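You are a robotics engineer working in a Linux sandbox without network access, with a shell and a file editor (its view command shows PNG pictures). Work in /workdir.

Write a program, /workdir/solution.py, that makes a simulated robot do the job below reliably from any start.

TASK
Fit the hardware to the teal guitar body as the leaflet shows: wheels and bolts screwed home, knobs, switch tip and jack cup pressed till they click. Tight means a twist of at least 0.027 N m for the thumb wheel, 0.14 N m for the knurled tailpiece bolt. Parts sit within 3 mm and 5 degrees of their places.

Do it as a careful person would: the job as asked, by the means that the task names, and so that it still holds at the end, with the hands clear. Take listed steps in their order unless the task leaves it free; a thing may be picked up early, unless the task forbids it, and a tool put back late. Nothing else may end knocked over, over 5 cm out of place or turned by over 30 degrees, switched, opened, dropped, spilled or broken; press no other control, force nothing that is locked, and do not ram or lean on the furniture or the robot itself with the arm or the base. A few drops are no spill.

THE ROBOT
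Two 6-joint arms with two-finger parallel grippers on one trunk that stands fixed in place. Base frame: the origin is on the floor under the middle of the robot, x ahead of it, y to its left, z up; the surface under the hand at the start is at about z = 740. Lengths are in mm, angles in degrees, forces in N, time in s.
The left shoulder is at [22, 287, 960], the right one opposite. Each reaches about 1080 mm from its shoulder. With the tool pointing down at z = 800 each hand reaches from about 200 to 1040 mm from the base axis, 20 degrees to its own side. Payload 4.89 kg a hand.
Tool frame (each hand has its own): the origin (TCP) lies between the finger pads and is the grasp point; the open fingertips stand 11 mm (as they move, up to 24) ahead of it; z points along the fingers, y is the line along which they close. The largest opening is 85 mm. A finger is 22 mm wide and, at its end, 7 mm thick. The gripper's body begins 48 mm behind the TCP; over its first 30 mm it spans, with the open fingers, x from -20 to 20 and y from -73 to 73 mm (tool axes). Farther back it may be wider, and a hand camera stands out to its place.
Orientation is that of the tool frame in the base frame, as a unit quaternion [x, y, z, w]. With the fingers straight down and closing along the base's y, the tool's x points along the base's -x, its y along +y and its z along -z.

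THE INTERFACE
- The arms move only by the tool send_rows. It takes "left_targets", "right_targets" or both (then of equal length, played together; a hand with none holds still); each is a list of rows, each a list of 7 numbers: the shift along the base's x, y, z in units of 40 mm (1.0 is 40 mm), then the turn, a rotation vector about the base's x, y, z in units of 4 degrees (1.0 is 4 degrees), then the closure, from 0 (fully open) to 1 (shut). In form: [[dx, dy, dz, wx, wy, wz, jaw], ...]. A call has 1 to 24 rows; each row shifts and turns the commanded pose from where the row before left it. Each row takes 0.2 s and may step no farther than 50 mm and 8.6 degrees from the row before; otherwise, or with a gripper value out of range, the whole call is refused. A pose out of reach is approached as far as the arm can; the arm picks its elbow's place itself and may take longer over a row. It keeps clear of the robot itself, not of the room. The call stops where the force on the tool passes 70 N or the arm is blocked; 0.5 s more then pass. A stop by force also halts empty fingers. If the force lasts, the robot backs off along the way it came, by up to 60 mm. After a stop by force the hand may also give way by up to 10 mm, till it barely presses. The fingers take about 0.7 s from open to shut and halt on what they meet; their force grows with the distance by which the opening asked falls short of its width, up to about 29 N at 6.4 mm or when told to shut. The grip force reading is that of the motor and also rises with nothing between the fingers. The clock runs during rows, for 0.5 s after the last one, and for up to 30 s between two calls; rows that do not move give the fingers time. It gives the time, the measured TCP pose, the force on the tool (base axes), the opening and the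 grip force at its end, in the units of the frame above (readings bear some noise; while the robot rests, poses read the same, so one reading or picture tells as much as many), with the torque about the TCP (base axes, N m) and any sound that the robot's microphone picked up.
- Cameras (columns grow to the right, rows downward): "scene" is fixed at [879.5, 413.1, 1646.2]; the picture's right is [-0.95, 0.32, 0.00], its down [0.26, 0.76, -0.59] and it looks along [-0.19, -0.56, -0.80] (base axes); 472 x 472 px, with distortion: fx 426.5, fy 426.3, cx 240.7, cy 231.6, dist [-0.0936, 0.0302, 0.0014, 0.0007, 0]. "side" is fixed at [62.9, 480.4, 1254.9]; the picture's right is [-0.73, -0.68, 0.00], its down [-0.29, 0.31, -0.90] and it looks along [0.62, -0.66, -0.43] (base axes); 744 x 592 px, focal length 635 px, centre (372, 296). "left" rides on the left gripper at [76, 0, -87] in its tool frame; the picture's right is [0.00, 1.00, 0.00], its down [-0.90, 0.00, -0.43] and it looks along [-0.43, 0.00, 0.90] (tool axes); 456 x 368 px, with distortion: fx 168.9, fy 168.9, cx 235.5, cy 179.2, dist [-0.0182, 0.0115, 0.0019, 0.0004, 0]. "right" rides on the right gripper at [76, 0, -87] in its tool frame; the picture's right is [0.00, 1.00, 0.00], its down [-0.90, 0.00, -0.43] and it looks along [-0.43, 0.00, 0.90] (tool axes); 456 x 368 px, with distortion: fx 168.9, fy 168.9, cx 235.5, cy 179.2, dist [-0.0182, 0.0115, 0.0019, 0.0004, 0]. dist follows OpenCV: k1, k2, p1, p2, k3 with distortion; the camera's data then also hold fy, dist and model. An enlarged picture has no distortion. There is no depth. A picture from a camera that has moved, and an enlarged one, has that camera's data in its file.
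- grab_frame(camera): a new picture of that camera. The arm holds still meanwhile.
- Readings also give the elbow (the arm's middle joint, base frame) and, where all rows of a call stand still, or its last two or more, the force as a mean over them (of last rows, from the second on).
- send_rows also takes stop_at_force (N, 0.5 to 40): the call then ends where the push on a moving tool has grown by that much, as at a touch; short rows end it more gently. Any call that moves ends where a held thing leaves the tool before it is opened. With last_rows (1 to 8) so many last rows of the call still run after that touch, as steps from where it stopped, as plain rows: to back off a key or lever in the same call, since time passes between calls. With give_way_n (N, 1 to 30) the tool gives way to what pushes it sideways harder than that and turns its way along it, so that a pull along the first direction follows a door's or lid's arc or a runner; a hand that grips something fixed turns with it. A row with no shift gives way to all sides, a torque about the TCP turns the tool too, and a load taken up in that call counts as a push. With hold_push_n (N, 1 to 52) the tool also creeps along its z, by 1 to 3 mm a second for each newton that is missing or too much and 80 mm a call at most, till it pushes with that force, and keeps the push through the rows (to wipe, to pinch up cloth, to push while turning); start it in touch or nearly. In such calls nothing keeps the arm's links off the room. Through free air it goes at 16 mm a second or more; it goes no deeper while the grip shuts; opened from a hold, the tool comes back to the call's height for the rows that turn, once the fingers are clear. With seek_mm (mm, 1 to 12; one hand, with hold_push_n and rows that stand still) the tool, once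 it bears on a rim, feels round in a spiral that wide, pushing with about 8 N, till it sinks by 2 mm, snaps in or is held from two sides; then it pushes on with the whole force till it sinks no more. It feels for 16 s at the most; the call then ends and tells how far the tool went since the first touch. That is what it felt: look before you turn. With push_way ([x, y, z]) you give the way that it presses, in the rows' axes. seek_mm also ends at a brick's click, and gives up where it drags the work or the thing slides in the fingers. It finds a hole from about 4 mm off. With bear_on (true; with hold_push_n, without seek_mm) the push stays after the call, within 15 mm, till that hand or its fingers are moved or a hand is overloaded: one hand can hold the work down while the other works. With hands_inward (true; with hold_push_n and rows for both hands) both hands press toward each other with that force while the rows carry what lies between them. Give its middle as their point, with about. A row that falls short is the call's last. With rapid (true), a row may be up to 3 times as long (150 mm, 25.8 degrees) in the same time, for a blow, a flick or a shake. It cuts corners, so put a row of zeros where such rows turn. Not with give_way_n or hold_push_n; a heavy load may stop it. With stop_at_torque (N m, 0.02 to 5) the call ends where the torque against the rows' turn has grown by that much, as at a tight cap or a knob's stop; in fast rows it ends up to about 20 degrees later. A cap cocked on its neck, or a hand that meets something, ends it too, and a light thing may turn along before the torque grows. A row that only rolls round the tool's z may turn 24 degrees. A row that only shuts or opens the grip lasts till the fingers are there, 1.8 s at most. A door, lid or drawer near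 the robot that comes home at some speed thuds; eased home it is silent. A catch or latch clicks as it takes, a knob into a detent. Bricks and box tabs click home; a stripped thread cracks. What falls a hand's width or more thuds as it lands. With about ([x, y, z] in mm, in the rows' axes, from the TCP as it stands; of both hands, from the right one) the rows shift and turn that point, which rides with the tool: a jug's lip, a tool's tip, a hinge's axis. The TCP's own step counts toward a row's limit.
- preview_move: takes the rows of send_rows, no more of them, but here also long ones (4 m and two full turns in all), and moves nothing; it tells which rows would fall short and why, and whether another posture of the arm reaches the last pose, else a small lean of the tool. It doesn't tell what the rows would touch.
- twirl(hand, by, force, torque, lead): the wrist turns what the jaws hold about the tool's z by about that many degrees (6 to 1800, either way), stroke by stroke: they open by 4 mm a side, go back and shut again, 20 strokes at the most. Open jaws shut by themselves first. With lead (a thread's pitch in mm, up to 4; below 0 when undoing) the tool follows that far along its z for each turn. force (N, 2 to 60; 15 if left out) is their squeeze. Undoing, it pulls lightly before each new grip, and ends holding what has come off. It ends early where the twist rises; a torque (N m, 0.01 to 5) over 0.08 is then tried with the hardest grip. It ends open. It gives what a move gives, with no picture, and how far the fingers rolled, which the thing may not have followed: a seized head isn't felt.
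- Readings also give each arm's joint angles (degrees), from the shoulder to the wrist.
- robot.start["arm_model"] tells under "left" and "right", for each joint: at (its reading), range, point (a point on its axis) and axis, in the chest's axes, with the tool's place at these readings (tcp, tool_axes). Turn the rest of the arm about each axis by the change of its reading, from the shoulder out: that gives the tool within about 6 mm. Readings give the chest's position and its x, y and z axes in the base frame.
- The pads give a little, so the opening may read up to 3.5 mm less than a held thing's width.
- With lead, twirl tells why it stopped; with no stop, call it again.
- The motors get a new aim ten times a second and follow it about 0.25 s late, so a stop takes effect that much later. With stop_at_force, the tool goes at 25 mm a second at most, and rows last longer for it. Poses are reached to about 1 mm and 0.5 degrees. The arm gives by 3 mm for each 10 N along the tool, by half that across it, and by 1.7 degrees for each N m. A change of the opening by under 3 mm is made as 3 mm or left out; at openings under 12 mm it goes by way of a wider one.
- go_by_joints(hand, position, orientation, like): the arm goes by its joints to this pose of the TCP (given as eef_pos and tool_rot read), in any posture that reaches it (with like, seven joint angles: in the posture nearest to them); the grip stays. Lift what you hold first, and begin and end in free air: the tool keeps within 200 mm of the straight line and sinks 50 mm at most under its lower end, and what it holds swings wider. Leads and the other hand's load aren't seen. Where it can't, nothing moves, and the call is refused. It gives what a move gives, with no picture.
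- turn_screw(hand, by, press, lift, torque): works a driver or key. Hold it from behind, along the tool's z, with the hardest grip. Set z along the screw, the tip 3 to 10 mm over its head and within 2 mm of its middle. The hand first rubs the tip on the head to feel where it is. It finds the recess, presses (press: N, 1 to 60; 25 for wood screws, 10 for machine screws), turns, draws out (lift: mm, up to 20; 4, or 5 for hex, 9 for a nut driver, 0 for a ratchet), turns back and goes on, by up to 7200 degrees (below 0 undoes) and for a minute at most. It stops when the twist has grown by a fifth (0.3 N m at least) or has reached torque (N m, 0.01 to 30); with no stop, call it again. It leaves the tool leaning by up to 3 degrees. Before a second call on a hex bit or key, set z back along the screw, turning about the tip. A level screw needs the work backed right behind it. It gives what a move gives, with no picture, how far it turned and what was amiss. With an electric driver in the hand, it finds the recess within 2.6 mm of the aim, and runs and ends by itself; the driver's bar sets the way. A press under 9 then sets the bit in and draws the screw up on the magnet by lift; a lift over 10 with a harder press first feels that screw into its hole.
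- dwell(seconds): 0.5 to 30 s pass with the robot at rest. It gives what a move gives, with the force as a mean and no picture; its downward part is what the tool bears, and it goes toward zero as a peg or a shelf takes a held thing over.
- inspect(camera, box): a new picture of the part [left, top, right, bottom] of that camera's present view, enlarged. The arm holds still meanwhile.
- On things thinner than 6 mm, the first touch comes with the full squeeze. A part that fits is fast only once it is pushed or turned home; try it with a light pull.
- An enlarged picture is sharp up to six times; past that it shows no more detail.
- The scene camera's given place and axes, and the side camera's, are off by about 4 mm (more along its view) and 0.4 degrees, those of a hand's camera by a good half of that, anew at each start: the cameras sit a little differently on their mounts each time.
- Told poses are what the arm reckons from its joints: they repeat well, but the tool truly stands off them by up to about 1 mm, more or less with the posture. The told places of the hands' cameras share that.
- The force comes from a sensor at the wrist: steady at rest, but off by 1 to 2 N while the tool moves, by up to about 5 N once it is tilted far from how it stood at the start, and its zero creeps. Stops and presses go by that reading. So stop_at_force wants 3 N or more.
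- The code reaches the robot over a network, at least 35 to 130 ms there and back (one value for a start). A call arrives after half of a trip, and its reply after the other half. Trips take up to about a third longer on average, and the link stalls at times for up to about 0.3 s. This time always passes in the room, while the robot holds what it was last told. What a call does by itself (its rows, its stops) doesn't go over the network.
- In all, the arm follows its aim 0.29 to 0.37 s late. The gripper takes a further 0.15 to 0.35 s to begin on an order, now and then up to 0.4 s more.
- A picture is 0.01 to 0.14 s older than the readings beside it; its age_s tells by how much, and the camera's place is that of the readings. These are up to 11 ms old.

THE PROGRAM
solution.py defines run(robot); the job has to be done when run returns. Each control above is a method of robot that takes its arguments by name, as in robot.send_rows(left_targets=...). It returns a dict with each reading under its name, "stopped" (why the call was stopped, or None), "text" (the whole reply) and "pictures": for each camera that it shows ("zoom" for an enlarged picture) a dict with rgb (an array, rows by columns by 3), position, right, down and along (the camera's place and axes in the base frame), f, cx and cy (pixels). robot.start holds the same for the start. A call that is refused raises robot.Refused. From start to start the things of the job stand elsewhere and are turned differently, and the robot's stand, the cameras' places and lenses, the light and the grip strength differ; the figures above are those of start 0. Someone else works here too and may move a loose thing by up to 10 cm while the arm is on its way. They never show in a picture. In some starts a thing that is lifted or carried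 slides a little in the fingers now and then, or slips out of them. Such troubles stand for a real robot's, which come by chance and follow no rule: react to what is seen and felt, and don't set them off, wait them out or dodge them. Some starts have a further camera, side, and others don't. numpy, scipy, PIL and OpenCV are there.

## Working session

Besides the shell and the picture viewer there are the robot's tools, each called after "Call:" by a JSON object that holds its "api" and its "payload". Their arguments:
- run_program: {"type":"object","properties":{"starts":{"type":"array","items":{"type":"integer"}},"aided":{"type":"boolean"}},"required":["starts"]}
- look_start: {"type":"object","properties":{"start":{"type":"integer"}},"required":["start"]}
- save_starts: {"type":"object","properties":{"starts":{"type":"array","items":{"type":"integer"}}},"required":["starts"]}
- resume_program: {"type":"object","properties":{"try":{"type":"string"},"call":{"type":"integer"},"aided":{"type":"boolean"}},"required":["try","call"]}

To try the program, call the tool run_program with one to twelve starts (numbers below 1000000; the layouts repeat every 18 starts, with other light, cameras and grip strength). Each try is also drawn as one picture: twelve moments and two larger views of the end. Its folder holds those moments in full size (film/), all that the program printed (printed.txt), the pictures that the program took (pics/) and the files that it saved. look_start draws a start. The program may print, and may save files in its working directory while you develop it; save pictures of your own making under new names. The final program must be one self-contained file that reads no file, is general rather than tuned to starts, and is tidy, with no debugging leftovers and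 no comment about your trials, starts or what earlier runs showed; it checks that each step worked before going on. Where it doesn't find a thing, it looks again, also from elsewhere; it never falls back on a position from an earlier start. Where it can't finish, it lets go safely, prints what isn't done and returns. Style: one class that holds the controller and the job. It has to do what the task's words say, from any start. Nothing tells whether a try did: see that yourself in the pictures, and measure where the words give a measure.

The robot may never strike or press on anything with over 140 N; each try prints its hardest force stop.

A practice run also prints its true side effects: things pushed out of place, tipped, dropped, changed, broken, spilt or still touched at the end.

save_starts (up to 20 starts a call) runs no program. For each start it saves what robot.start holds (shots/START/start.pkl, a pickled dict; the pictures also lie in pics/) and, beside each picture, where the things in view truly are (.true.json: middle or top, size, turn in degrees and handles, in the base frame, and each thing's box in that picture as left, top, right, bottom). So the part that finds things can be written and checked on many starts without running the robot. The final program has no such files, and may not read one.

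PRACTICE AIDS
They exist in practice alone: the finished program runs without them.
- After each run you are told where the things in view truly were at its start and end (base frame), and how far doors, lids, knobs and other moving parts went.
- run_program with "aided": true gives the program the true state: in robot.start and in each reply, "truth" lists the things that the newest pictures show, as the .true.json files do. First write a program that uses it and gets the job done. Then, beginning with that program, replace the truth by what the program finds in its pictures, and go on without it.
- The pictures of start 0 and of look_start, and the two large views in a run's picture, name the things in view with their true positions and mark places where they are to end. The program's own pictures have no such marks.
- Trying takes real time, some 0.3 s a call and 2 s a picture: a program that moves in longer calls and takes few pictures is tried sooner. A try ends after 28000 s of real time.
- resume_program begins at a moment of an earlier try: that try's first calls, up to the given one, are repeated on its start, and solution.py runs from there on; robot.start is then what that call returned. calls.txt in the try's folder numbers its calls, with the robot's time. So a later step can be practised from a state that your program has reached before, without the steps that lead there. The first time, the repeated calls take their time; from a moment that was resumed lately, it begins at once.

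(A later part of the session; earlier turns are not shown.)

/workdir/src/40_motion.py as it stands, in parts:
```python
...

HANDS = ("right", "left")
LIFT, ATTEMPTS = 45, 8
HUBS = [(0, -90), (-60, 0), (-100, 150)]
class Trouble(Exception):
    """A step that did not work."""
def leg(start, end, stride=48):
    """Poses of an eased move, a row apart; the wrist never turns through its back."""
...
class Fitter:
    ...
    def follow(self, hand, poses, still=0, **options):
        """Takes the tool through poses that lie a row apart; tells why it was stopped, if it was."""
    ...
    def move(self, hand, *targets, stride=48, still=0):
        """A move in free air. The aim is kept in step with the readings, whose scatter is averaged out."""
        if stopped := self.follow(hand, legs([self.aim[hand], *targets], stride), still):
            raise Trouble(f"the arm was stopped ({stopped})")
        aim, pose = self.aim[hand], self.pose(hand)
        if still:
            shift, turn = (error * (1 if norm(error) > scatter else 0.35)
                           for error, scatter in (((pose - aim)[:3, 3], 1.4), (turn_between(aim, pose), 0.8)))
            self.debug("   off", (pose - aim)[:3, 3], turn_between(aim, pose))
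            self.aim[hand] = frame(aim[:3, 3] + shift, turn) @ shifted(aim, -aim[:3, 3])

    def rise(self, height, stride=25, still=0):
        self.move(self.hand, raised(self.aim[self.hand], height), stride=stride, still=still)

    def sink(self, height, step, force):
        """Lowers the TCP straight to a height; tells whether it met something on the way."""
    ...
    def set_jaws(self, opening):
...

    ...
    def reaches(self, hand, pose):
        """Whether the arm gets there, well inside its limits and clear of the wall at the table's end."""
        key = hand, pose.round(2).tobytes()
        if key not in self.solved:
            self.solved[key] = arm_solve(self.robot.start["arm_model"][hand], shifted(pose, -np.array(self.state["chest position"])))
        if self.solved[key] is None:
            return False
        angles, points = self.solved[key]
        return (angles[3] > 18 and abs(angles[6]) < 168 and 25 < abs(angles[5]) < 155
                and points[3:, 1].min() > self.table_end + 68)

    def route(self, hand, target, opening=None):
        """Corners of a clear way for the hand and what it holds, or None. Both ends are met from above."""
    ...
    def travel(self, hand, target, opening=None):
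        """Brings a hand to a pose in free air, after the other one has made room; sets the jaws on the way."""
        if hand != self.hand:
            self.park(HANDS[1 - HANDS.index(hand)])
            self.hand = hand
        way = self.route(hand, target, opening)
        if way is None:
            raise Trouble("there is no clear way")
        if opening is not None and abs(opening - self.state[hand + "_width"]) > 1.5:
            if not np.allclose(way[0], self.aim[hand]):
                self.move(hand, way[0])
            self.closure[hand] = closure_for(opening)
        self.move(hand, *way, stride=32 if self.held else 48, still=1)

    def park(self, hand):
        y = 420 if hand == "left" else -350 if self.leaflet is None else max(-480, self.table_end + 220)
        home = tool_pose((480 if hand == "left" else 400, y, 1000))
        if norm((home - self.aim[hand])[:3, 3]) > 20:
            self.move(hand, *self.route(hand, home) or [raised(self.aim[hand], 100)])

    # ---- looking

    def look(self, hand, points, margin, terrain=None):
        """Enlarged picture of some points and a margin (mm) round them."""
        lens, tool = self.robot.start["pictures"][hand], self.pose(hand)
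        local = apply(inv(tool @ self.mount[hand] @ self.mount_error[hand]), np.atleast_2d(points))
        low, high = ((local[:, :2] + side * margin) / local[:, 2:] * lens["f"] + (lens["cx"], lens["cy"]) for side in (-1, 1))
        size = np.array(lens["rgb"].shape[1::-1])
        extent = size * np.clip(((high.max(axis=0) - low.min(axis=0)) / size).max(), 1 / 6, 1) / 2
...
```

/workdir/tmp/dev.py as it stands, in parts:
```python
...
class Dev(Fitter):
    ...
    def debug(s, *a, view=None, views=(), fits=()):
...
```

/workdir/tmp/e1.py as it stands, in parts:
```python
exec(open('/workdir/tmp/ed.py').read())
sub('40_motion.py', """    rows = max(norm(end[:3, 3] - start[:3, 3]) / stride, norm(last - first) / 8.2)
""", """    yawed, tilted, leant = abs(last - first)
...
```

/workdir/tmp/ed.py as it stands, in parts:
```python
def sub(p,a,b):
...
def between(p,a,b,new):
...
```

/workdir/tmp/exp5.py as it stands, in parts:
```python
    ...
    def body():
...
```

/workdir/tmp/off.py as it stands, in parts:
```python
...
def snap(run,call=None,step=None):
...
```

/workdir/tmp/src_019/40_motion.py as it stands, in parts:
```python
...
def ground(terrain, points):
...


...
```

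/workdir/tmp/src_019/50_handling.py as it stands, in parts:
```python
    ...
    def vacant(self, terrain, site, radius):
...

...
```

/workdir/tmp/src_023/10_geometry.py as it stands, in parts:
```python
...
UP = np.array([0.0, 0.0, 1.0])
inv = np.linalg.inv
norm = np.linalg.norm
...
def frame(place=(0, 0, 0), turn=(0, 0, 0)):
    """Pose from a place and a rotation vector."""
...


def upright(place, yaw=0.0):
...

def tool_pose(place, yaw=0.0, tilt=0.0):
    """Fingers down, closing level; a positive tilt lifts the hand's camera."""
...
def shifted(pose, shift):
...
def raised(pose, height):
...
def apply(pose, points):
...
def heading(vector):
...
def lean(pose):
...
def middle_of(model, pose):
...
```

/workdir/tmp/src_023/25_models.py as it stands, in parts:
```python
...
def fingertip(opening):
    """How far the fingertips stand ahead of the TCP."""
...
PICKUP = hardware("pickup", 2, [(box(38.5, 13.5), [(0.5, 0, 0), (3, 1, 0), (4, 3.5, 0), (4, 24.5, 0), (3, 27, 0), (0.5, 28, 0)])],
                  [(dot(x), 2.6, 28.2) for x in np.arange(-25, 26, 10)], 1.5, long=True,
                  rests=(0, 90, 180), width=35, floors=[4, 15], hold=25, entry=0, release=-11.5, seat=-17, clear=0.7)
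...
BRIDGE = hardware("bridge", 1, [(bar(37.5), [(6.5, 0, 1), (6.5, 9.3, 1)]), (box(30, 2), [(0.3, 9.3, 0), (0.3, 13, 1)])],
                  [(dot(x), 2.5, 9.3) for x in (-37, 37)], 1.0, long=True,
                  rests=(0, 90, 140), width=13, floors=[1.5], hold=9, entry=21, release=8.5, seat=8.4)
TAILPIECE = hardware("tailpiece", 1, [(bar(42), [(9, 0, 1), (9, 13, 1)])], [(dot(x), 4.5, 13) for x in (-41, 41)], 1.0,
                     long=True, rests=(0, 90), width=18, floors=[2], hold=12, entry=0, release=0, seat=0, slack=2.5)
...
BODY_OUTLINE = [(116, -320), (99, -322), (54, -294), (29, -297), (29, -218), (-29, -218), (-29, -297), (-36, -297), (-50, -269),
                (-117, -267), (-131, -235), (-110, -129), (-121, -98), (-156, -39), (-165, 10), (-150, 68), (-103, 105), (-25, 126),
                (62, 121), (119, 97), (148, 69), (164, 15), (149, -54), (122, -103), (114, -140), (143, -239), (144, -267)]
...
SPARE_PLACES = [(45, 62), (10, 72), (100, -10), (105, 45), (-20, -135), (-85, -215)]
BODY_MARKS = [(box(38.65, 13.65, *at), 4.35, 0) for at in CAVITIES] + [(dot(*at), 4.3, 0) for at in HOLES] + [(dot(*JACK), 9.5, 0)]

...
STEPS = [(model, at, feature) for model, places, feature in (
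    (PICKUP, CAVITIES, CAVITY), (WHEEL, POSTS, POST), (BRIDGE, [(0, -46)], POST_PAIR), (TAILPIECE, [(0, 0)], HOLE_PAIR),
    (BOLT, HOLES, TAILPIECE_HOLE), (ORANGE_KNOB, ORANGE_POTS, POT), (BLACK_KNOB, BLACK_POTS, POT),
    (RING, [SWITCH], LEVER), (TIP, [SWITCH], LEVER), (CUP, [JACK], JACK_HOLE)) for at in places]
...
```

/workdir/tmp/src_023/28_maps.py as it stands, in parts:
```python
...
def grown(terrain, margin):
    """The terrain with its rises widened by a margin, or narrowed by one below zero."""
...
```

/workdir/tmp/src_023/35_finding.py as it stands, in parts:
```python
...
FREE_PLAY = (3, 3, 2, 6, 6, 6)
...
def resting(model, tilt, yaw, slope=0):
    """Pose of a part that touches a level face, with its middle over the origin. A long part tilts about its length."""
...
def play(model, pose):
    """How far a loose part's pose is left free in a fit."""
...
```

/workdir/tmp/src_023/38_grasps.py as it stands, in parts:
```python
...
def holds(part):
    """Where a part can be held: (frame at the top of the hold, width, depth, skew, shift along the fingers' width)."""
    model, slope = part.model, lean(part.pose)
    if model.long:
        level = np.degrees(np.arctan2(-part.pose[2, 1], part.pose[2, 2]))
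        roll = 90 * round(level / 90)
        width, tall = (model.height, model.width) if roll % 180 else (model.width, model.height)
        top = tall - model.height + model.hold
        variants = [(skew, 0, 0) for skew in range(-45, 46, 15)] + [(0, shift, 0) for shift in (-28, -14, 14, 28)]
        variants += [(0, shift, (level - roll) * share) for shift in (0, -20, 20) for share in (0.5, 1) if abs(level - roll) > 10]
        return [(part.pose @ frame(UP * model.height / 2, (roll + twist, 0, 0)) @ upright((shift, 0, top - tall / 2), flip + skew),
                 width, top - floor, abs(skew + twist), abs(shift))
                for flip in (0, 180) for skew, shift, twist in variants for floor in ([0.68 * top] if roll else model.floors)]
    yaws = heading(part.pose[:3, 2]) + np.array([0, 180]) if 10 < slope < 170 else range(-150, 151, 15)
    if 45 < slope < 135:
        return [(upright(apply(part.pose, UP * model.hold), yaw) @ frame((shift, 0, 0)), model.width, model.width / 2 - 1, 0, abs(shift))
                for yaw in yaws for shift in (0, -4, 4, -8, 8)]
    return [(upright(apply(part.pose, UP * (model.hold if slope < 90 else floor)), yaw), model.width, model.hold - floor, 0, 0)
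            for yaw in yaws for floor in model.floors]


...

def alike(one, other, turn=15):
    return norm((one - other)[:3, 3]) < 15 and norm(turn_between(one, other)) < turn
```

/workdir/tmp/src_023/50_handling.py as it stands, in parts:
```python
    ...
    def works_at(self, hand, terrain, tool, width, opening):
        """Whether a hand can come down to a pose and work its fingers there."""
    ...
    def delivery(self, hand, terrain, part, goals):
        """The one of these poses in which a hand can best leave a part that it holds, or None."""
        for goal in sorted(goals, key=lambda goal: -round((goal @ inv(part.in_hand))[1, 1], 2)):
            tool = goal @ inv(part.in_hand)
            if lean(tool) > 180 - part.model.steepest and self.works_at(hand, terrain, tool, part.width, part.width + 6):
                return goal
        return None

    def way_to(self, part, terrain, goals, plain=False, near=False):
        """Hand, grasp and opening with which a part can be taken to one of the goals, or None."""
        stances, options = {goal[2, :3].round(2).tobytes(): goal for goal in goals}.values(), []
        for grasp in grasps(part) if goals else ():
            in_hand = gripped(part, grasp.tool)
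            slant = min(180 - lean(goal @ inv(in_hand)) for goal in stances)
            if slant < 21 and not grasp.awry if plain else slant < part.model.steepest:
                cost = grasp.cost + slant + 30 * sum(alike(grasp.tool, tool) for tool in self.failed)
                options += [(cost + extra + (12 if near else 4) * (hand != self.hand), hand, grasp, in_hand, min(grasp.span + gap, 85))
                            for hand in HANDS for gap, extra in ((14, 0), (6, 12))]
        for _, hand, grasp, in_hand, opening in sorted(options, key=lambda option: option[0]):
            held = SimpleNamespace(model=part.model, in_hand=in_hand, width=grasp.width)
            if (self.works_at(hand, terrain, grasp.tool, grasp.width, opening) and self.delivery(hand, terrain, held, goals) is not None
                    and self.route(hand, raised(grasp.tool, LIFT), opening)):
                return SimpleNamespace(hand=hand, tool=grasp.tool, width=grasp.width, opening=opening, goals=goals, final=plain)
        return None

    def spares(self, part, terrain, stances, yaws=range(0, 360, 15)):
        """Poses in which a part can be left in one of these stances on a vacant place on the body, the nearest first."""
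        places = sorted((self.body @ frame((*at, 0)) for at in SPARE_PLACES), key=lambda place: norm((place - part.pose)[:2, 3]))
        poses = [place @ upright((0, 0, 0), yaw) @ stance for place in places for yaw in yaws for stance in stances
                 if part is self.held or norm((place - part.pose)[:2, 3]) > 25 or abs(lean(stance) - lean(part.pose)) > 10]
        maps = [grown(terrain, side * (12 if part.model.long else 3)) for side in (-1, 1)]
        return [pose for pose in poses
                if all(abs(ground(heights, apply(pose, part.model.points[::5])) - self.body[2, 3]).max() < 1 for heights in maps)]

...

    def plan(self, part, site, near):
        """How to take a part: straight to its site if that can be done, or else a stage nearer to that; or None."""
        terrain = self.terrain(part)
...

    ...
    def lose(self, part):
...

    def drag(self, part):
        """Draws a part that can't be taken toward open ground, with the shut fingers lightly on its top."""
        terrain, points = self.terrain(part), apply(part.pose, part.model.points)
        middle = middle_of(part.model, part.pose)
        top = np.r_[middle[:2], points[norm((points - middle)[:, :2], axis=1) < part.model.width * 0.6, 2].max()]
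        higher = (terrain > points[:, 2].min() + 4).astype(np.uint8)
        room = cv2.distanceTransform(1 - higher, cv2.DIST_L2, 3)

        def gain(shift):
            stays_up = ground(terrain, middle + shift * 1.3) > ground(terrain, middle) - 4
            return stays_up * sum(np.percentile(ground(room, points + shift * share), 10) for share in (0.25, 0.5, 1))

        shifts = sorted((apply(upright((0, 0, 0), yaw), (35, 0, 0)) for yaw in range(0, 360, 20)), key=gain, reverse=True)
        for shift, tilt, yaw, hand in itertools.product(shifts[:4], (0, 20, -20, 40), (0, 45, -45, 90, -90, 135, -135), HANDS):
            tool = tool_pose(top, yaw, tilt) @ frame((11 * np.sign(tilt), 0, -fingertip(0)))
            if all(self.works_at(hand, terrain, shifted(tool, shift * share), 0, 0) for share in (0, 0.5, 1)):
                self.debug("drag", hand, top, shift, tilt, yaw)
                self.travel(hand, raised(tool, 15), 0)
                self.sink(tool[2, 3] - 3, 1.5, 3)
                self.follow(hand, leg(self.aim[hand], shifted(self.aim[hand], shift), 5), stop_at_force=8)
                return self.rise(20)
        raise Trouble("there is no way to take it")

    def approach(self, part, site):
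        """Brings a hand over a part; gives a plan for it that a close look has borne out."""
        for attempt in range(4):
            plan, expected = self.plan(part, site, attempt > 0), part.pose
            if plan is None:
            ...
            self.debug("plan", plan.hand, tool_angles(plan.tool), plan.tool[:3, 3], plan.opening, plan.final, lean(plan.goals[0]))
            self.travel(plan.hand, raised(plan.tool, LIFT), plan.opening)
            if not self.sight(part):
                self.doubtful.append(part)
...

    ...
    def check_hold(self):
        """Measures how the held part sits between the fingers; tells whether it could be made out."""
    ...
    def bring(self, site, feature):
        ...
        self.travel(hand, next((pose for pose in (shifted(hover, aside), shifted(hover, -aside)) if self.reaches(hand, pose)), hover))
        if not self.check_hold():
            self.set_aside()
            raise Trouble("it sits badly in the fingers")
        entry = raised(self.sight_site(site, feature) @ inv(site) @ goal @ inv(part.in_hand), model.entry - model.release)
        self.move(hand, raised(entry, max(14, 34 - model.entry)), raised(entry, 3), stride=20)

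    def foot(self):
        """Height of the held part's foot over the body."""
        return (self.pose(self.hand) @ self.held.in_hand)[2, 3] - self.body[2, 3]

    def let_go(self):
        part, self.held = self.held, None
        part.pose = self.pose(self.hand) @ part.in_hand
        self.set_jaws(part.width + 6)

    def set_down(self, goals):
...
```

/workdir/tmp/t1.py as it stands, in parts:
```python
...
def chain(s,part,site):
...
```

```bash
cd /workdir; cat tmp/t1.py; cat tmp/t6.py; for r in 102 103 95 104; do grep -B7 "met something" runs/023_start$r/log.txt | cut -c1-170 | grep -v "off \[" | head -24; echo; done
```

```text
exec(open('/workdir/tmp/off.py').read())
import time
def show(s,part,site):
    t=time.time(); pl=s.plan(part,site,False)
    if pl is None: print('  ',part.model.name,part.pose[:3,3],round(lean(part.pose)),'NONE',round(time.time()-t,1)); return None,None
    ih=gripped(part,pl.tool); g=s.delivery(pl.hand,s.terrain(part),SimpleNamespace(model=part.model,in_hand=ih,width=pl.width),pl.goals)
    print('  ',part.model.name,middle_of(part.model,part.pose).round(),round(lean(part.pose)),'->',pl.hand,tool_angles(pl.tool).round(),round(pl.opening),pl.final,(inv(s.body)@g)[:3,3].round(),round(lean(g)),'gap',round(apply(g,part.model.points)[:,2].min()-785,1),tool_angles(g@inv(ih)).round(),round(time.time()-t,1),'s')
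    return pl,g
def chain(s,part,site):
    for k in range(4):
        pl,g=show(s,part,site)
        if pl is None or pl.final: break
        part.pose=g
        if play(part.model,g)==FREE_PLAY:
            part.pose=shifted(resting(part.model,0 if lean(g)<60 else 90,heading(g[:3,0])),(*middle_of(part.model,g)[:2],785))
if __name__=='__main__':
  for r in ():
    s=snap(f'019_start{r}',step='switch tip'); print(r)
    chain(s,[p for p in s.loose if p.model is TIP][0],s.body@frame((*SWITCH,0)))
  for r in ('022_start87','022_start86'):
    for name,m in (('pickup',PICKUP),('bridge',BRIDGE),('tailpiece',TAILPIECE)):
      for tilt in m.rests[1:]:
        s=snap(r,step=name); part=[p for p in s.loose if p.model is m][0]; print(r,tilt)
        part.pose=shifted(resting(m,tilt,heading(part.pose[:3,0])),part.pose[:3,3])
        chain(s,part,s.body@frame((*[at for mm,at,_ in STEPS if mm is m][0],0)))
exec(open('/workdir/tmp/off.py').read())
import time
from multiprocessing import Pool
def view_of(e,terrain=None): return make_view(dict(rgb=e['rgb'],f=e['focal'],cx=e['centre'][0],cy=e['centre'][1]),e['pose'],e['screens'],terrain)
def world(e):
    s=Fitter.__new__(Fitter); s.body,s.mat,s.tray,s.leaflet,s.table_end=e['world']; s.fitted=[(at,globals()[m]) for at,m in e['fitted']]
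    s.loose=[SimpleNamespace(pose=p,model=globals()[m]) for p,m in e['loose']]; s.debug=lambda *a,**k:None; return s
def truth(e,m,c):
    T=[t for t in e['truth'] or [] if m.name.split()[-1] in t['name'] and 'centre' in t and not (m is TAILPIECE and 'bolt' in t['name'])]
    return min(T,key=lambda t:norm(np.array(t['centre'])[:2]-c[:2]))
def job(a):
    d,i=a; S=pickle.load(open(d+'/shots.pkl','rb')); e=S[i]; m=globals()[e['fits'][0][0]]; c=middle_of(m,e['fits'][0][1]); t0=time.time()
    j=max(k for k in range(i) if S[k]['name'].startswith('survey')); s=world(e); top=view_of(S[j]); ter=s.terrain()
    views=[view_of(x,ter) for x in S[i:i+2] if x['name'].startswith('examine') and x['fits'][0][1] is e['fits'][0][1]]
    sus=[p for p in s.suspects(top) if p.model is m and norm((middle_of(m,p.pose)-c)[:2])<30]
    if not sus: return f"{d[9:]} {i} {m.name} no suspect"
    p=max(sus,key=lambda p:p.score); pose,sc=fit_fallen(top,views,m,[p.pose]+p.others); c=middle_of(m,pose); t=truth(e,m,c)
    return f"{d[9:]} {i} {m.name} sus {p.score:.2f} err {(c-t['centre']).round(1)} lean {lean(pose):.0f}/{t.get('tilt')} sc {sc:.2f} {time.time()-t0:.0f}s"
if __name__=='__main__':
    jobs=[]
    for d in sorted(sum((glob.glob('runs/'+a+'*') for a in sys.argv[1:]),[])):
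        S=pickle.load(open(d+'/shots.pkl','rb'))
        jobs+=[(d,i) for i,e in enumerate(S) if e['name'].startswith('examine') and not (S[i-1]['name'].startswith('examine') and S[i-1]['fits'][0][1] is e['fits'][0][1])]
    for r in Pool(os.cpu_count()).imap(job,jobs): print(r,flush=True)
 enter bridge [ 647.81 -304.01  791.13] 0.0 2.42
 plan right [22.42  0.   -0.  ] [ 647.81 -304.01  809.98] 27.0 True 0.0
  #297 t524/4 r 8  [648.2, -303.3, 855.0] [22.4, 0.2, -0.2] F[-0.3, -0.4, 0.2] Tz0.0 w26.6 g0.0 
[41] sight bridge [ 0.01 -0.09  0.05] 0.0 0.88
  #299 t525/1 r 2  [648.2, -303.3, 823.7] [22.4, 0.1, -0.1] F[-0.1, -0.3, 0.2] Tz0.02 w26.6 g0.1 
  #300 t527/2 r 5 {'stop_at_force': 5} [648.3, -303.6, 814.4] [22.4, 0.1, -0.1] F[0.2, -0.4, 1.2] Tz0.01 w26.6 g0.1 stopped in row 5 (rightF's lin
 TROUBLE the fingers met something
--
 plan right [-157.56    0.      0.  ] [ 647.81 -304.14  809.97] 27.0 True 0.0
  #315 t559/5 r 24  [646.5, -304.8, 870.7] [-95.9, 0.2, -0.1] F[0.2, -0.1, 0.3] Tz0.0 w26.6 g0.0 
  #316 t562/2 r 13  [647.7, -303.8, 854.6] [-157.2, -0.1, -0.1] F[-0.5, -0.6, 0.1] Tz0.0 w26.6 g0.1 
[47] sight bridge [0.27 0.35 0.31] 0.0 0.87
  #318 t564/1 r 2  [647.9, -303.8, 824.0] [-157.7, 0.1, 0.1] F[-0.3, -0.2, 0.2] Tz0.0 w26.6 g0.1 
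  #319 t565/2 r 5 {'stop_at_force': 5} [648.1, -303.6, 814.3] [-157.7, 0.1, 0.1] F[-0.3, -0.5, 1.5] Tz0.0 w26.6 g0.1 stopped in row 5 (rightF's lin
 TROUBLE the fingers met something

[66] sight bridge [-2.64 -0.75 -0.03] 0.0 0.68
  #425 t794/1 l 11  [596.9, -315.2, 836.9] [24.7, -23.0, -0.2] F[0.6, 1.0, -2.8] Tz-0.01 w33.6 g0.1 left hand out of reach, approached as far as the arm can: row 1 (row 1
  #426 t796/2 l 5 {'stop_at_force': 5} [597.1, -315.2, 822.9] [24.7, -23.0, -0.1] F[0.5, 0.4, -2.2] Tz0.04 w33.6 g0.0 
  #427 t797/1 l 1  [597.0, -315.2, 822.8] [24.7, -23.0, -0.1] F[0.4, 0.7, -2.0] Tz0.03 w0.0 g26.2 
  #428 t799/1 l 1  [597.0, -315.2, 822.9] [24.7, -23.0, -0.1] F[0.4, 0.6, -2.0] Tz0.02 w7.9 g0.0 
  #429 t801/2 l 17 {'stop_at_force': 5} [596.9, -315.5, 810.8] [24.7, -23.0, -0.2] F[-0.1, 0.5, -1.4] Tz0.04 w0.0 g0.1 stopped in row 7 (leftF's line
 TROUBLE the fingers met something

 enter bridge [ 567.18 -345.64  791.49] 170.77 2.6
 plan right [-30.25  -0.86  -9.19] [ 568.77 -342.23  814.66] 19.0 False 118.0
  #316 t605/11 r 16  [568.2, -342.3, 859.9] [-30.4, -1.0, -9.4] F[0.4, -0.2, 0.4] Tz0.0 w19.6 g0.0 
[45] sight bridge [ 1.89 -1.15 -0.25] 170.67 0.91
  #318 t607/3 r 2  [571.1, -344.0, 828.3] [-30.4, 3.1, -8.8] F[0.2, 0.2, 0.3] Tz0.01 w19.6 g0.2 
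  #319 t609/2 r 5 {'stop_at_force': 5} [571.5, -344.1, 818.2] [-30.4, 3.1, -8.7] F[0.0, -0.6, 1.3] Tz0.0 w19.6 g0.0 stopped in row 5 (rightF's lin
 TROUBLE the fingers met something

  #619 t1220/8 l 1  [973.9, 677.5, 825.4] [-89.0, 0.1, 19.3] F[-0.1, 0.9, -0.7] Tz-0.02 w26.9 g0.1 
  #620 t1226/5 l 24  [983.0, 671.0, 821.2] [61.8, -23.0, 1.4] F[0.0, 0.6, -0.9] Tz-0.01 w32.8 g0.1 
  #621 t1228/2 l 6  [983.8, 670.4, 819.6] [76.2, -24.9, -0.2] F[-2.3, 0.7, 3.4] Tz-0.03 w32.8 g0.0 
[130] sight bridge [ 2.5  -7.5  -0.17] 90.0 0.59
  #623 t1229/1 l 3  [987.1, 662.3, 784.2] [75.9, -24.8, 0.0] F[-1.0, 0.2, 0.3] Tz-0.02 w32.8 g0.1 
  #624 t1230/1 l 5 {'stop_at_force': 5} [987.1, 662.4, 783.7] [75.9, -24.8, 0.0] F[0.0, 0.7, -0.4] Tz0.0 w32.8 g0.0 stopped in row 3 (leftF's line
 TROUBLE the fingers met something
--
 plan left [ 87.95  -0.19 -17.88] [1003.04  486.04  772.49] 27.0 False 118.0
  #764 t1584/17 r 10  [399.6, -358.4, 999.7] [0.1, 0.1, 0.1] F[0.2, 0.6, 0.0] Tz0.03 w85.2 g0.0 
  #765 t1588/4 l 18  [1003.2, 485.8, 817.1] [87.9, 0.0, -17.7] F[0.2, 0.0, -0.6] Tz0.03 w27.2 g0.0 
[170] sight bridge [ 1.76 15.88  0.2 ] 164.33 0.69
  #767 t1590/2 l 3  [1004.7, 502.0, 787.4] [88.4, -1.2, -15.9] F[-1.7, 0.9, 1.9] Tz0.05 w27.2 g0.0 
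  #768 t1592/1 l 5 {'stop_at_force': 5} [1005.0, 501.6, 785.0] [88.4, -1.1, -15.8] F[0.0, 0.5, -0.7] Tz0.0 w27.2 g0.0 stopped in row 4 (leftF's line
 TROUBLE the fingers met something
```

```bash
cd /workdir; grep -h -o "out of reach, approached.*" runs/02[23]*/log.txt | sed 's/row [0-9]*/row N/g; s/[0-9]* mm/N mm/g' | cut -c1-120 | sort | uniq -c | sort -rn | head; grep -B8 "^\[66\] sight" runs/023_start103/log.txt | cut -c1-260; grep "#425" runs/023_start103/log.txt; grep -c "out of reach, app" runs/02[23]*/log.txt
```

```text
      4 out of reach, approached as far as the arm can: row N (row N: joint 3 at its end (1 is at the shoulder); short by 12.N m
      2 out of reach, approached as far as the arm can: row N (row N: joint 3 at its end (1 is at the shoulder); short by 9.N mm
      1 out of reach, approached as far as the arm can: row N (row N: the arm would meet the other arm; short by 9.N mm and 2.0 
      1 out of reach, approached as far as the arm can: row N (row N: the arm would meet the other arm; short by 17.N mm and 4.0
      1 out of reach, approached as far as the arm can: row N (row N: the arm would meet the other arm; short by 11.N mm and 0.0
      1 out of reach, approached as far as the arm can: row N (row N: joint 3 at its end (1 is at the shoulder); short by 16.N m
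  #420 t786/1 l 1  [696.5, -120.9, 824.0] [72.6, 0.1, 0.1] F[0.1, 0.6, -0.2] Tz0.0 w25.7 g0.0 
  #421 t787/1 l 3  [696.5, -121.2, 860.7] [75.7, 0.1, -0.1] F[0.0, 0.5, -0.1] Tz0.0 w25.7 g0.0 
    off [0.34 0.09 0.4 ] [-0.09 -0.07  0.71]
[65] on site thumb wheel [ 0.45 -0.03  3.94] 0.0 0.79
 === step bridge 0 call 422
 plan left [-13.51 -40.     0.  ] [ 523.01 -460.08  766.77] 33.35 False 0.0
  #423 t793/5 l 19  [596.8, -315.3, 837.0] [24.7, -23.0, -0.1] F[0.5, 1.1, -2.7] Tz0.0 w33.6 g0.0 left hand out of reach, approached as far as the arm can: row 10 (row 10: the arm would meet the other arm; short by 17.0 mm and 4.0 degrees)
    off [ 73.79 144.78  25.23] [-1.74 17.21 37.84]
[66] sight bridge [-2.64 -0.75 -0.03] 0.0 0.68
  #425 t794/1 l 11  [596.9, -315.2, 836.9] [24.7, -23.0, -0.2] F[0.6, 1.0, -2.8] Tz-0.01 w33.6 g0.1 left hand out of reach, approached as far as the arm can: row 1 (row 1: the arm would meet the other arm; short by 9.0 mm and 2.0 degrees)
runs/022_start72/log.txt:0
runs/022_start73/log.txt:0
runs/022_start75/log.txt:0
runs/022_start81/log.txt:0
runs/022_start84/log.txt:0
runs/022_start85/log.txt:0
runs/022_start86/log.txt:0
runs/022_start87/log.txt:0
runs/022_start88/log.txt:0
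runs/022_start89/log.txt:0
runs/023_start102/log.txt:0
runs/023_start103/log.txt:3
runs/023_start104/log.txt:0
runs/023_start105/log.txt:0
runs/023_start106/log.txt:1
runs/023_start107/log.txt:0
runs/023_start90/log.txt:0
runs/023_start91/log.txt:0
runs/023_start93/log.txt:1
runs/023_start94/log.txt:2
runs/023_start95/log.txt:0
runs/023_start99/log.txt:3
```

```bash
cd /workdir; cat > tmp/e2.py <<'EOF'
exec(open('/workdir/tmp/ed.py').read())
# the other arm, shortfalls
sub('40_motion.py', '''        """Whether the arm gets there, well inside its limits and clear of the wall at the table's end."""''',
 '''        """Whether the arm gets there, well inside its limits and clear of the other hand and the wall at the table's end."""''')
sub('40_motion.py', '''        return (angles[3] > 18 and abs(angles[6]) < 168 and 25 < abs(angles[5]) < 155
                and points[3:, 1].min() > self.table_end + 68)
''', '''        arm = np.vstack([np.linspace(points[3], points[5], 8), points[6], pose[:3, 3]])
        return (angles[3] > 18 and abs(angles[6]) < 168 and 25 < abs(angles[5]) < 155 and arm[:, 1].min() > self.table_end + 68
                and norm((arm - self.home(OTHER[hand])[:3, 3])[:, :2], axis=1).min() > 175)
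''')
sub('40_motion.py', '''HANDS = ("right", "left")
''', '''HANDS, OTHER = ("right", "left"), {"right": "left", "left": "right"}
''')
sub('40_motion.py', "self.park(HANDS[1 - HANDS.index(hand)])", "self.park(OTHER[hand])")
between('40_motion.py', '    def park(self, hand):', '    # ---- looking', '''    def home(self, hand):
        y = 420 if hand == "left" else -350 if self.leaflet is None else max(-480, self.table_end + 220)
        return tool_pose((440 if hand == "left" else 330, y, 1000))

    def park(self, hand):
        if norm((self.home(hand) - self.aim[hand])[:3, 3]) > 20:
            self.move(hand, *self.route(hand, self.home(hand)) or [raised(self.aim[hand], 100)])

''')
sub('40_motion.py', '''shifted(aim, -aim[:3, 3])

    def rise''', '''shifted(aim, -aim[:3, 3])
            if norm(shift) > 8:
                raise Trouble("the arm does not get there")

    def rise''')
between('38_grasps.py', 'def alike(', None, '''def alike(one, other, turn=15):
    """Whether two poses are much the same, but for a half turn about z."""
    return norm((one - other)[:3, 3]) < 10 and abs(np.diag(one[:3, :3].T @ other[:3, :3])).min() > np.cos(np.radians(turn))


def release_opening(part, goal):
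    """The opening that frees a part in this pose; one that is left on its edge needs room to fall flat."""
    return min(part.width + 6 + 2 * part.model.width * abs(np.sin(np.radians(lean(goal)))) * (play(part.model, goal) == FREE_PLAY), 85)
''')
sub('38_grasps.py', '''        variants = [(skew, 0, 0) for skew in range(-45, 46, 15)] + [(0, shift, 0) for shift in (-28, -14, 14, 28)]
''', '''        variants = [(skew, 0, 0) for skew in range(-45, 46, 15)] + [(0, shift, 0) for shift in (-31, -16, 16, 31)]
        variants += [(0, 0, twist) for twist in (-20, -10, 10, 20) if model is PICKUP]
''')
sub('25_models.py', '''BODY_MARKS =''', '''LEDGES = [upright((*np.add(start, end) / 2, 0), heading(np.subtract(end, start)) + 90) @ frame((-12, 0, 0))
          for start, end in zip(BODY_OUTLINE, BODY_OUTLINE[1:]) if norm(np.subtract(end, start)) > 55]
BODY_MARKS =''')
sub('50_handling.py', "self.works_at(hand, terrain, tool, part.width, part.width + 6)", "self.works_at(hand, terrain, tool, part.width, release_opening(part, goal))")
sub('50_handling.py', '''                options += [(cost + extra + (12 if near else 4) * (hand != self.hand), hand, grasp, in_hand, min(grasp.span + gap, 85))
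                            for hand in HANDS for gap, extra in ((14, 0), (6, 12))]
        for _, hand, grasp, in_hand, opening in sorted(options, key=lambda option: option[0]):
            held = SimpleNamespace(model=part.model, in_hand=in_hand, width=grasp.width)
            if (self.works_at(hand, terrain, grasp.tool, grasp.width, opening) and self.delivery(hand, terrain, held, goals) is not None
                    and self.route(hand, raised(grasp.tool, LIFT), opening)):
''', '''                options += [(cost + extra + (12 if near else 4) * (hand != self.hand), hand, grasp, in_hand, min(grasp.span + gap, 85), margin)
                            for hand in HANDS for gap, margin, extra in ((14, 4, 0), (6, 4, 8), (6, 0, 20))]
        for _, hand, grasp, in_hand, opening, margin in sorted(options, key=lambda option: option[0]):
            held = SimpleNamespace(model=part.model, in_hand=in_hand, width=grasp.width)
            if (self.works_at(hand, terrain, grasp.tool, grasp.width, opening + margin) and self.delivery(hand, terrain, held, goals) is not None
                    and self.route(hand, raised(grasp.tool, LIFT), opening)):
''')
between('50_handling.py', '    def spares(self', '    def plan(self', '''    def vacant(self, terrain, model, poses, points):
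        """Those of a part's poses in which these points of it lie well within a bare piece of the body's top."""
        maps = [grown(terrain, side * (12 if model.long else 3)) for side in (-1, 1)]
        return [pose for pose in poses if all(abs(ground(heights, apply(pose, points)) - self.body[2, 3]).max() < 1 for heights in maps)]

    def spares(self, part, terrain, stances, yaws=range(0, 360, 15)):
        """Poses in which a part can be left in one of these stances on a spare place, the nearest first."""
        places = sorted((self.body @ frame((*at, 0)) for at in SPARE_PLACES), key=lambda place: norm((place - part.pose)[:2, 3]))
        poses = [place @ upright((0, 0, 0), yaw) @ stance for place in places for yaw in yaws for stance in stances
                 if part is self.held or norm((place - part.pose)[:2, 3]) > 25 or abs(lean(stance) - lean(part.pose)) > 10]
        return self.vacant(terrain, part.model, poses, part.model.points[::5])

    def stages(self, part, terrain):
        """Sets of poses on the body that bring a part nearer to standing free, the best first.

        A long part that lies on its side is rolled most of the way up across the body's edge, where the lower finger has room.
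        """
        model, side = part.model, 90 * round(lean(part.pose) / 90)
        yield (standing := self.spares(part, terrain, [frame(UP * max(0.5 - model.floors[0], 0))]))
        if model.long and side:
            ledges = self.vacant(terrain, model, [self.body @ ledge for ledge in LEDGES], model.points[model.points[:, 0] < -15])
            yield [ledge @ resting(model, way * (side - 62), yaw) for ledge in ledges for way in (-1, 1) for yaw in (0, 180)]
        for tilt in (tilt for tilt in model.rests if tilt % 180 and not model.long):
            for pose in self.spares(part, terrain, [resting(model, tilt, 0)], (120, -120, 90, -90)):
                if self.way_to(SimpleNamespace(model=model, pose=pose), terrain, standing):
                    yield [pose, pose @ upright((0, 0, 0), 180)]
        if side:
            yield self.spares(part, terrain, [resting(model, way * side, 0) for way in (-1, 1)])

''')
between('50_handling.py', '    def drag(self', '    def approach(self', '''    def drag(self, part):
        """Draws a part that can't be taken toward open ground, with the shut fingers lightly on its top."""
        terrain, points = self.terrain(part), apply(part.pose, part.model.points)
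        middle = middle_of(part.model, part.pose)
        top = np.r_[middle[:2], points[norm((points - middle)[:, :2], axis=1) < part.model.width * 0.6, 2].max()]
        level = np.percentile(ground(terrain, points), 20)
        room = np.minimum(cv2.distanceTransform((terrain < level + 2).astype(np.uint8), cv2.DIST_L2, 3), 60)

        def gain(way):
            stays_up = ground(terrain, apply(way, (45, 0, 0))) > level - 4
            fresh = not any(alike(way, other, 50) and way[:3, 0] @ other[:3, 0] > 0 for other in self.failed)
            return stays_up * fresh * sum(np.percentile(ground(room, points + way[:3, 0] * step), 10) for step in (9, 18, 35))

        ways = sorted((upright(middle, yaw) for yaw in range(0, 360, 20)), key=gain, reverse=True)
        for way, tilt, yaw, hand in itertools.product(ways[:4], (0, 20, -20, 40, -40, -55), range(-135, 136, 15), HANDS):
            tool, shift = tool_pose(top, yaw, tilt) @ frame((11 * np.sign(tilt), 0, -fingertip(0))), way[:3, 0] * 35
            if all(self.works_at(hand, terrain, shifted(tool, shift * share), 0, 4) for share in (0, 0.5, 1)):
                self.debug("drag", hand, top, shift, tilt, yaw)
                self.failed.append(way)
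                self.travel(hand, raised(tool, 15), 0)
                if self.sink(tool[2, 3] - 4, 1.5, 3):
                    self.rise(-1.6)
                    self.follow(hand, leg(self.aim[hand], shifted(self.aim[hand], shift), 5), stop_at_force=10)
                return self.rise(20)
        raise Trouble("there is no way to take it")

''')
sub('50_handling.py', '''            self.travel(plan.hand, raised(plan.tool, LIFT), plan.opening)
''', '''            self.failed.append(plan.tool)
            self.travel(plan.hand, raised(plan.tool, LIFT), plan.opening)
            self.failed.pop()
''')
sub('50_handling.py', '''    def let_go(self):
        part, self.held = self.held, None
        part.pose = self.pose(self.hand) @ part.in_hand
        self.set_jaws(part.width + 6)
''', '''    def let_go(self, opening=None):
        part, self.held = self.held, None
        part.pose = self.pose(self.hand) @ part.in_hand
        self.set_jaws(opening or part.width + 6)
''')
sub('50_handling.py', '''        self.check_hold()
        tool, gap = goal @ inv(part.in_hand), apply(goal, part.model.points)[:, 2].min() - self.body[2, 3]
        self.move(hand, raised(tool, 10), stride=20)
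        self.sink(tool[2, 3] - 3 * (gap < 0.5), 1.5, 3)
        self.let_go()
        part.pose = raised(goal, -gap)
        self.move(hand, self.aim[hand] @ frame(-UP * 25), stride=10)
        if play(part.model, goal) == FREE_PLAY:
            self.lose(part)
''', '''        on_edge = play(part.model, goal) == FREE_PLAY
        if not on_edge:
            self.check_hold()
        tool, gap = goal @ inv(part.in_hand), apply(goal, part.model.points)[:, 2].min() - self.body[2, 3]
        self.move(hand, raised(tool, 10), stride=20)
        self.sink(tool[2, 3] - 4 * (gap < 0.5), 1.5, 3)
        self.let_go(release_opening(part, goal))
        part.pose = raised(goal, -gap)
        self.move(hand, self.aim[hand] @ frame(-UP * (25 + 20 * on_edge)), stride=10)
        if on_edge:
            self.lose(part)
''')
EOF
python tmp/e2.py; cat > tmp/t7.py <<'EOF'
exec(open('/workdir/tmp/t1.py').read().split("if __name__")[0])
print([(l[:2,3].round().tolist(), round(heading(l[:3,0]))) for l in LEDGES])
for r in sys.argv[1:]:
    for name,m in (('pickup',PICKUP),('bridge',BRIDGE),('tailpiece',TAILPIECE)):
      for tilt in m.rests[1:]:
        s=snap(r,step=name); part=[p for p in s.loose if p.model is m][0]; print(r,tilt)
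        part.pose=shifted(resting(m,tilt,heading(part.pose[:3,0])),part.pose[:3,3])
        chain(s,part,s.body@frame((*[at for mm,at,_ in STEPS if mm is m][0],0)))
EOF
python tmp/t7.py 022_start87 022_start86
```

```text
[([41.0, -258.0], 180), ([0.0, -206.0], -90), ([-41.0, -258.0], 0), ([-83.0, -256.0], -92), ([-109.0, -184.0], 169), ([-128.0, -62.0], -149), ([-146.0, 36.0], 165), ([-119.0, 77.0], 128), ([-61.0, 104.0], 105), ([18.0, 112.0], 87), ([86.0, 98.0], 67), ([144.0, 39.0], 17), ([145.0, -17.0], -12), ([125.0, -73.0], -29), ([117.0, -193.0], 16)]
022_start87 90
   pickup [ 697. -717.  757.] 90 -> right [-52.   0.   0.] 42 False [-67. 102.   7.] 28 gap 0.0 [-75.   0.  62.] 0.7 s
   pickup [ 499. -170.  799.] 0 -> right [-75.   0.   0.] 49 True [  0. -88. -12.] 0 gap -11.5 [ 0. -0. -0.] 0.3 s
022_start87 180
   pickup [ 697. -717.  754.] 180 -> right [-52.   0.   0.] 49 False [-111. -197.   27.] 118 gap 0.0 [-11.   0.  62.] 0.7 s
   pickup [ 452. -458.  802.] 90 -> right [-11.  -0.   0.] 42 False [143. -23.   7.] 28 gap 0.0 [-12.   0.  62.] 0.9 s
   pickup [ 705. -290.  799.] 0 -> right [-12.   0.   0.] 49 True [  0. -88. -12.] 0 gap -11.5 [ 0. -0. -0.] 0.3 s
022_start87 90
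   bridge [ 477. -683.  746.] 90 -> right [-37.   0.   0.] 27 False [144. -20.   3.] 28 gap 0.0 [-12.   0.  62.] 1.1 s
   bridge [ 705. -290.  792.] 0 -> right [-12.   0.   0.] 27 True [ -0. -46.   8.] 0 gap 8.5 [ 0. -0. -0.] 0.2 s
022_start87 140
   bridge [ 477. -683.  746.] 140 -> right [-37.   0.   0.] 49 False [ -20. -135.   13.] 180 gap 0.0 [ 0. -0. -0.] 1.7 s
   bridge [ 540. -409.  792.] 90 -> right [ 0. -0. -0.] 27 False [144. -20.   3.] 28 gap 0.0 [-12.   0.  62.] 0.7 s
   bridge [ 705. -290.  792.] 0 -> right [-12.   0.   0.] 27 True [ -0. -46.   8.] 0 gap 8.5 [ 0. -0. -0.] 0.2 s
022_start87 90
   tailpiece [ 394. -697.  749.] 90 -> right [-76.   0.   0.] 27 False [-64. 103.   4.] 28 gap 0.0 [-75.   0.  62.] 0.8 s
   tailpiece [ 499. -170.  792.] 0 -> right [-75.   0.   0.] 32 True [0. 0. 0.] 0 gap 0.0 [ 0. -0. -0.] 0.2 s
022_start86 90
   pickup [ 803. -441.  757.] 90 -> right [-2. -0.  0.] 42 False [ -90. -256.    7.] 28 gap 0.0 [ 88.   0. -62.] 1.2 s
   pickup [ 676. -329.  799.] 0 -> right [88.  0.  0.] 49 True [  0. -88. -12.] 0 gap -11.5 [-0. -0.  0.] 0.4 s
022_start86 180
   pickup [ 803. -441.  754.] 180 -> right [-2. -0.  0.] 49 False [-111. -197.   27.] 118 gap 0.0 [-11.   0.  62.] 1.3 s
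   pickup [ 650. -257.  802.] 90 -> right [-11.   0.   0.] 42 False [ -90. -256.    7.] 28 gap 0.0 [ 88.   0. -62.] 1.1 s
   pickup [ 676. -329.  799.] 0 -> right [88.  0.  0.] 49 True [  0. -88. -12.] 0 gap -11.5 [-0. -0.  0.] 0.4 s
022_start86 90
   bridge [ 926. -469.  746.] 90 -> right [61.  0.  0.] 27 False [83. 99.  3.] 28 gap 0.0 [ 67.   0. -62.] 1.1 s
   bridge [845.  25. 792.] 0 -> right [67.  0.  0.] 27 True [  0. -46.   8.] 0 gap 8.5 [-0.  0.  0.] 0.2 s
022_start86 140
   bridge [ 926. -469.  746.] 140 -> right [61.  0.  0.] 49 False [ -20. -135.   13.] 180 gap 0.0 [-0.  0.  0.] 1.6 s
   bridge [ 739. -208.  792.] 90 -> right [-0.  0.  0.] 27 False [ -86. -256.    3.] 28 gap 0.0 [ 88.  -0. -62.] 0.7 s
   bridge [ 676. -329.  792.] 0 -> right [88.  0.  0.] 27 True [  0. -46.   8.] 0 gap 8.5 [-0.  0.  0.] 0.2 s
022_start86 90
   tailpiece [ 669. -492.  749.] 90 -> right [39. -0. -0.] 27 False [ -86. -256.    4.] 28 gap 0.0 [ 88.  -0. -62.] 1.1 s
   tailpiece [ 676. -329.  792.] 0 -> right [88.  0.  0.] 32 True [0. 0. 0.] 0 gap 0.0 [-0. -0.  0.] 0.2 s
```

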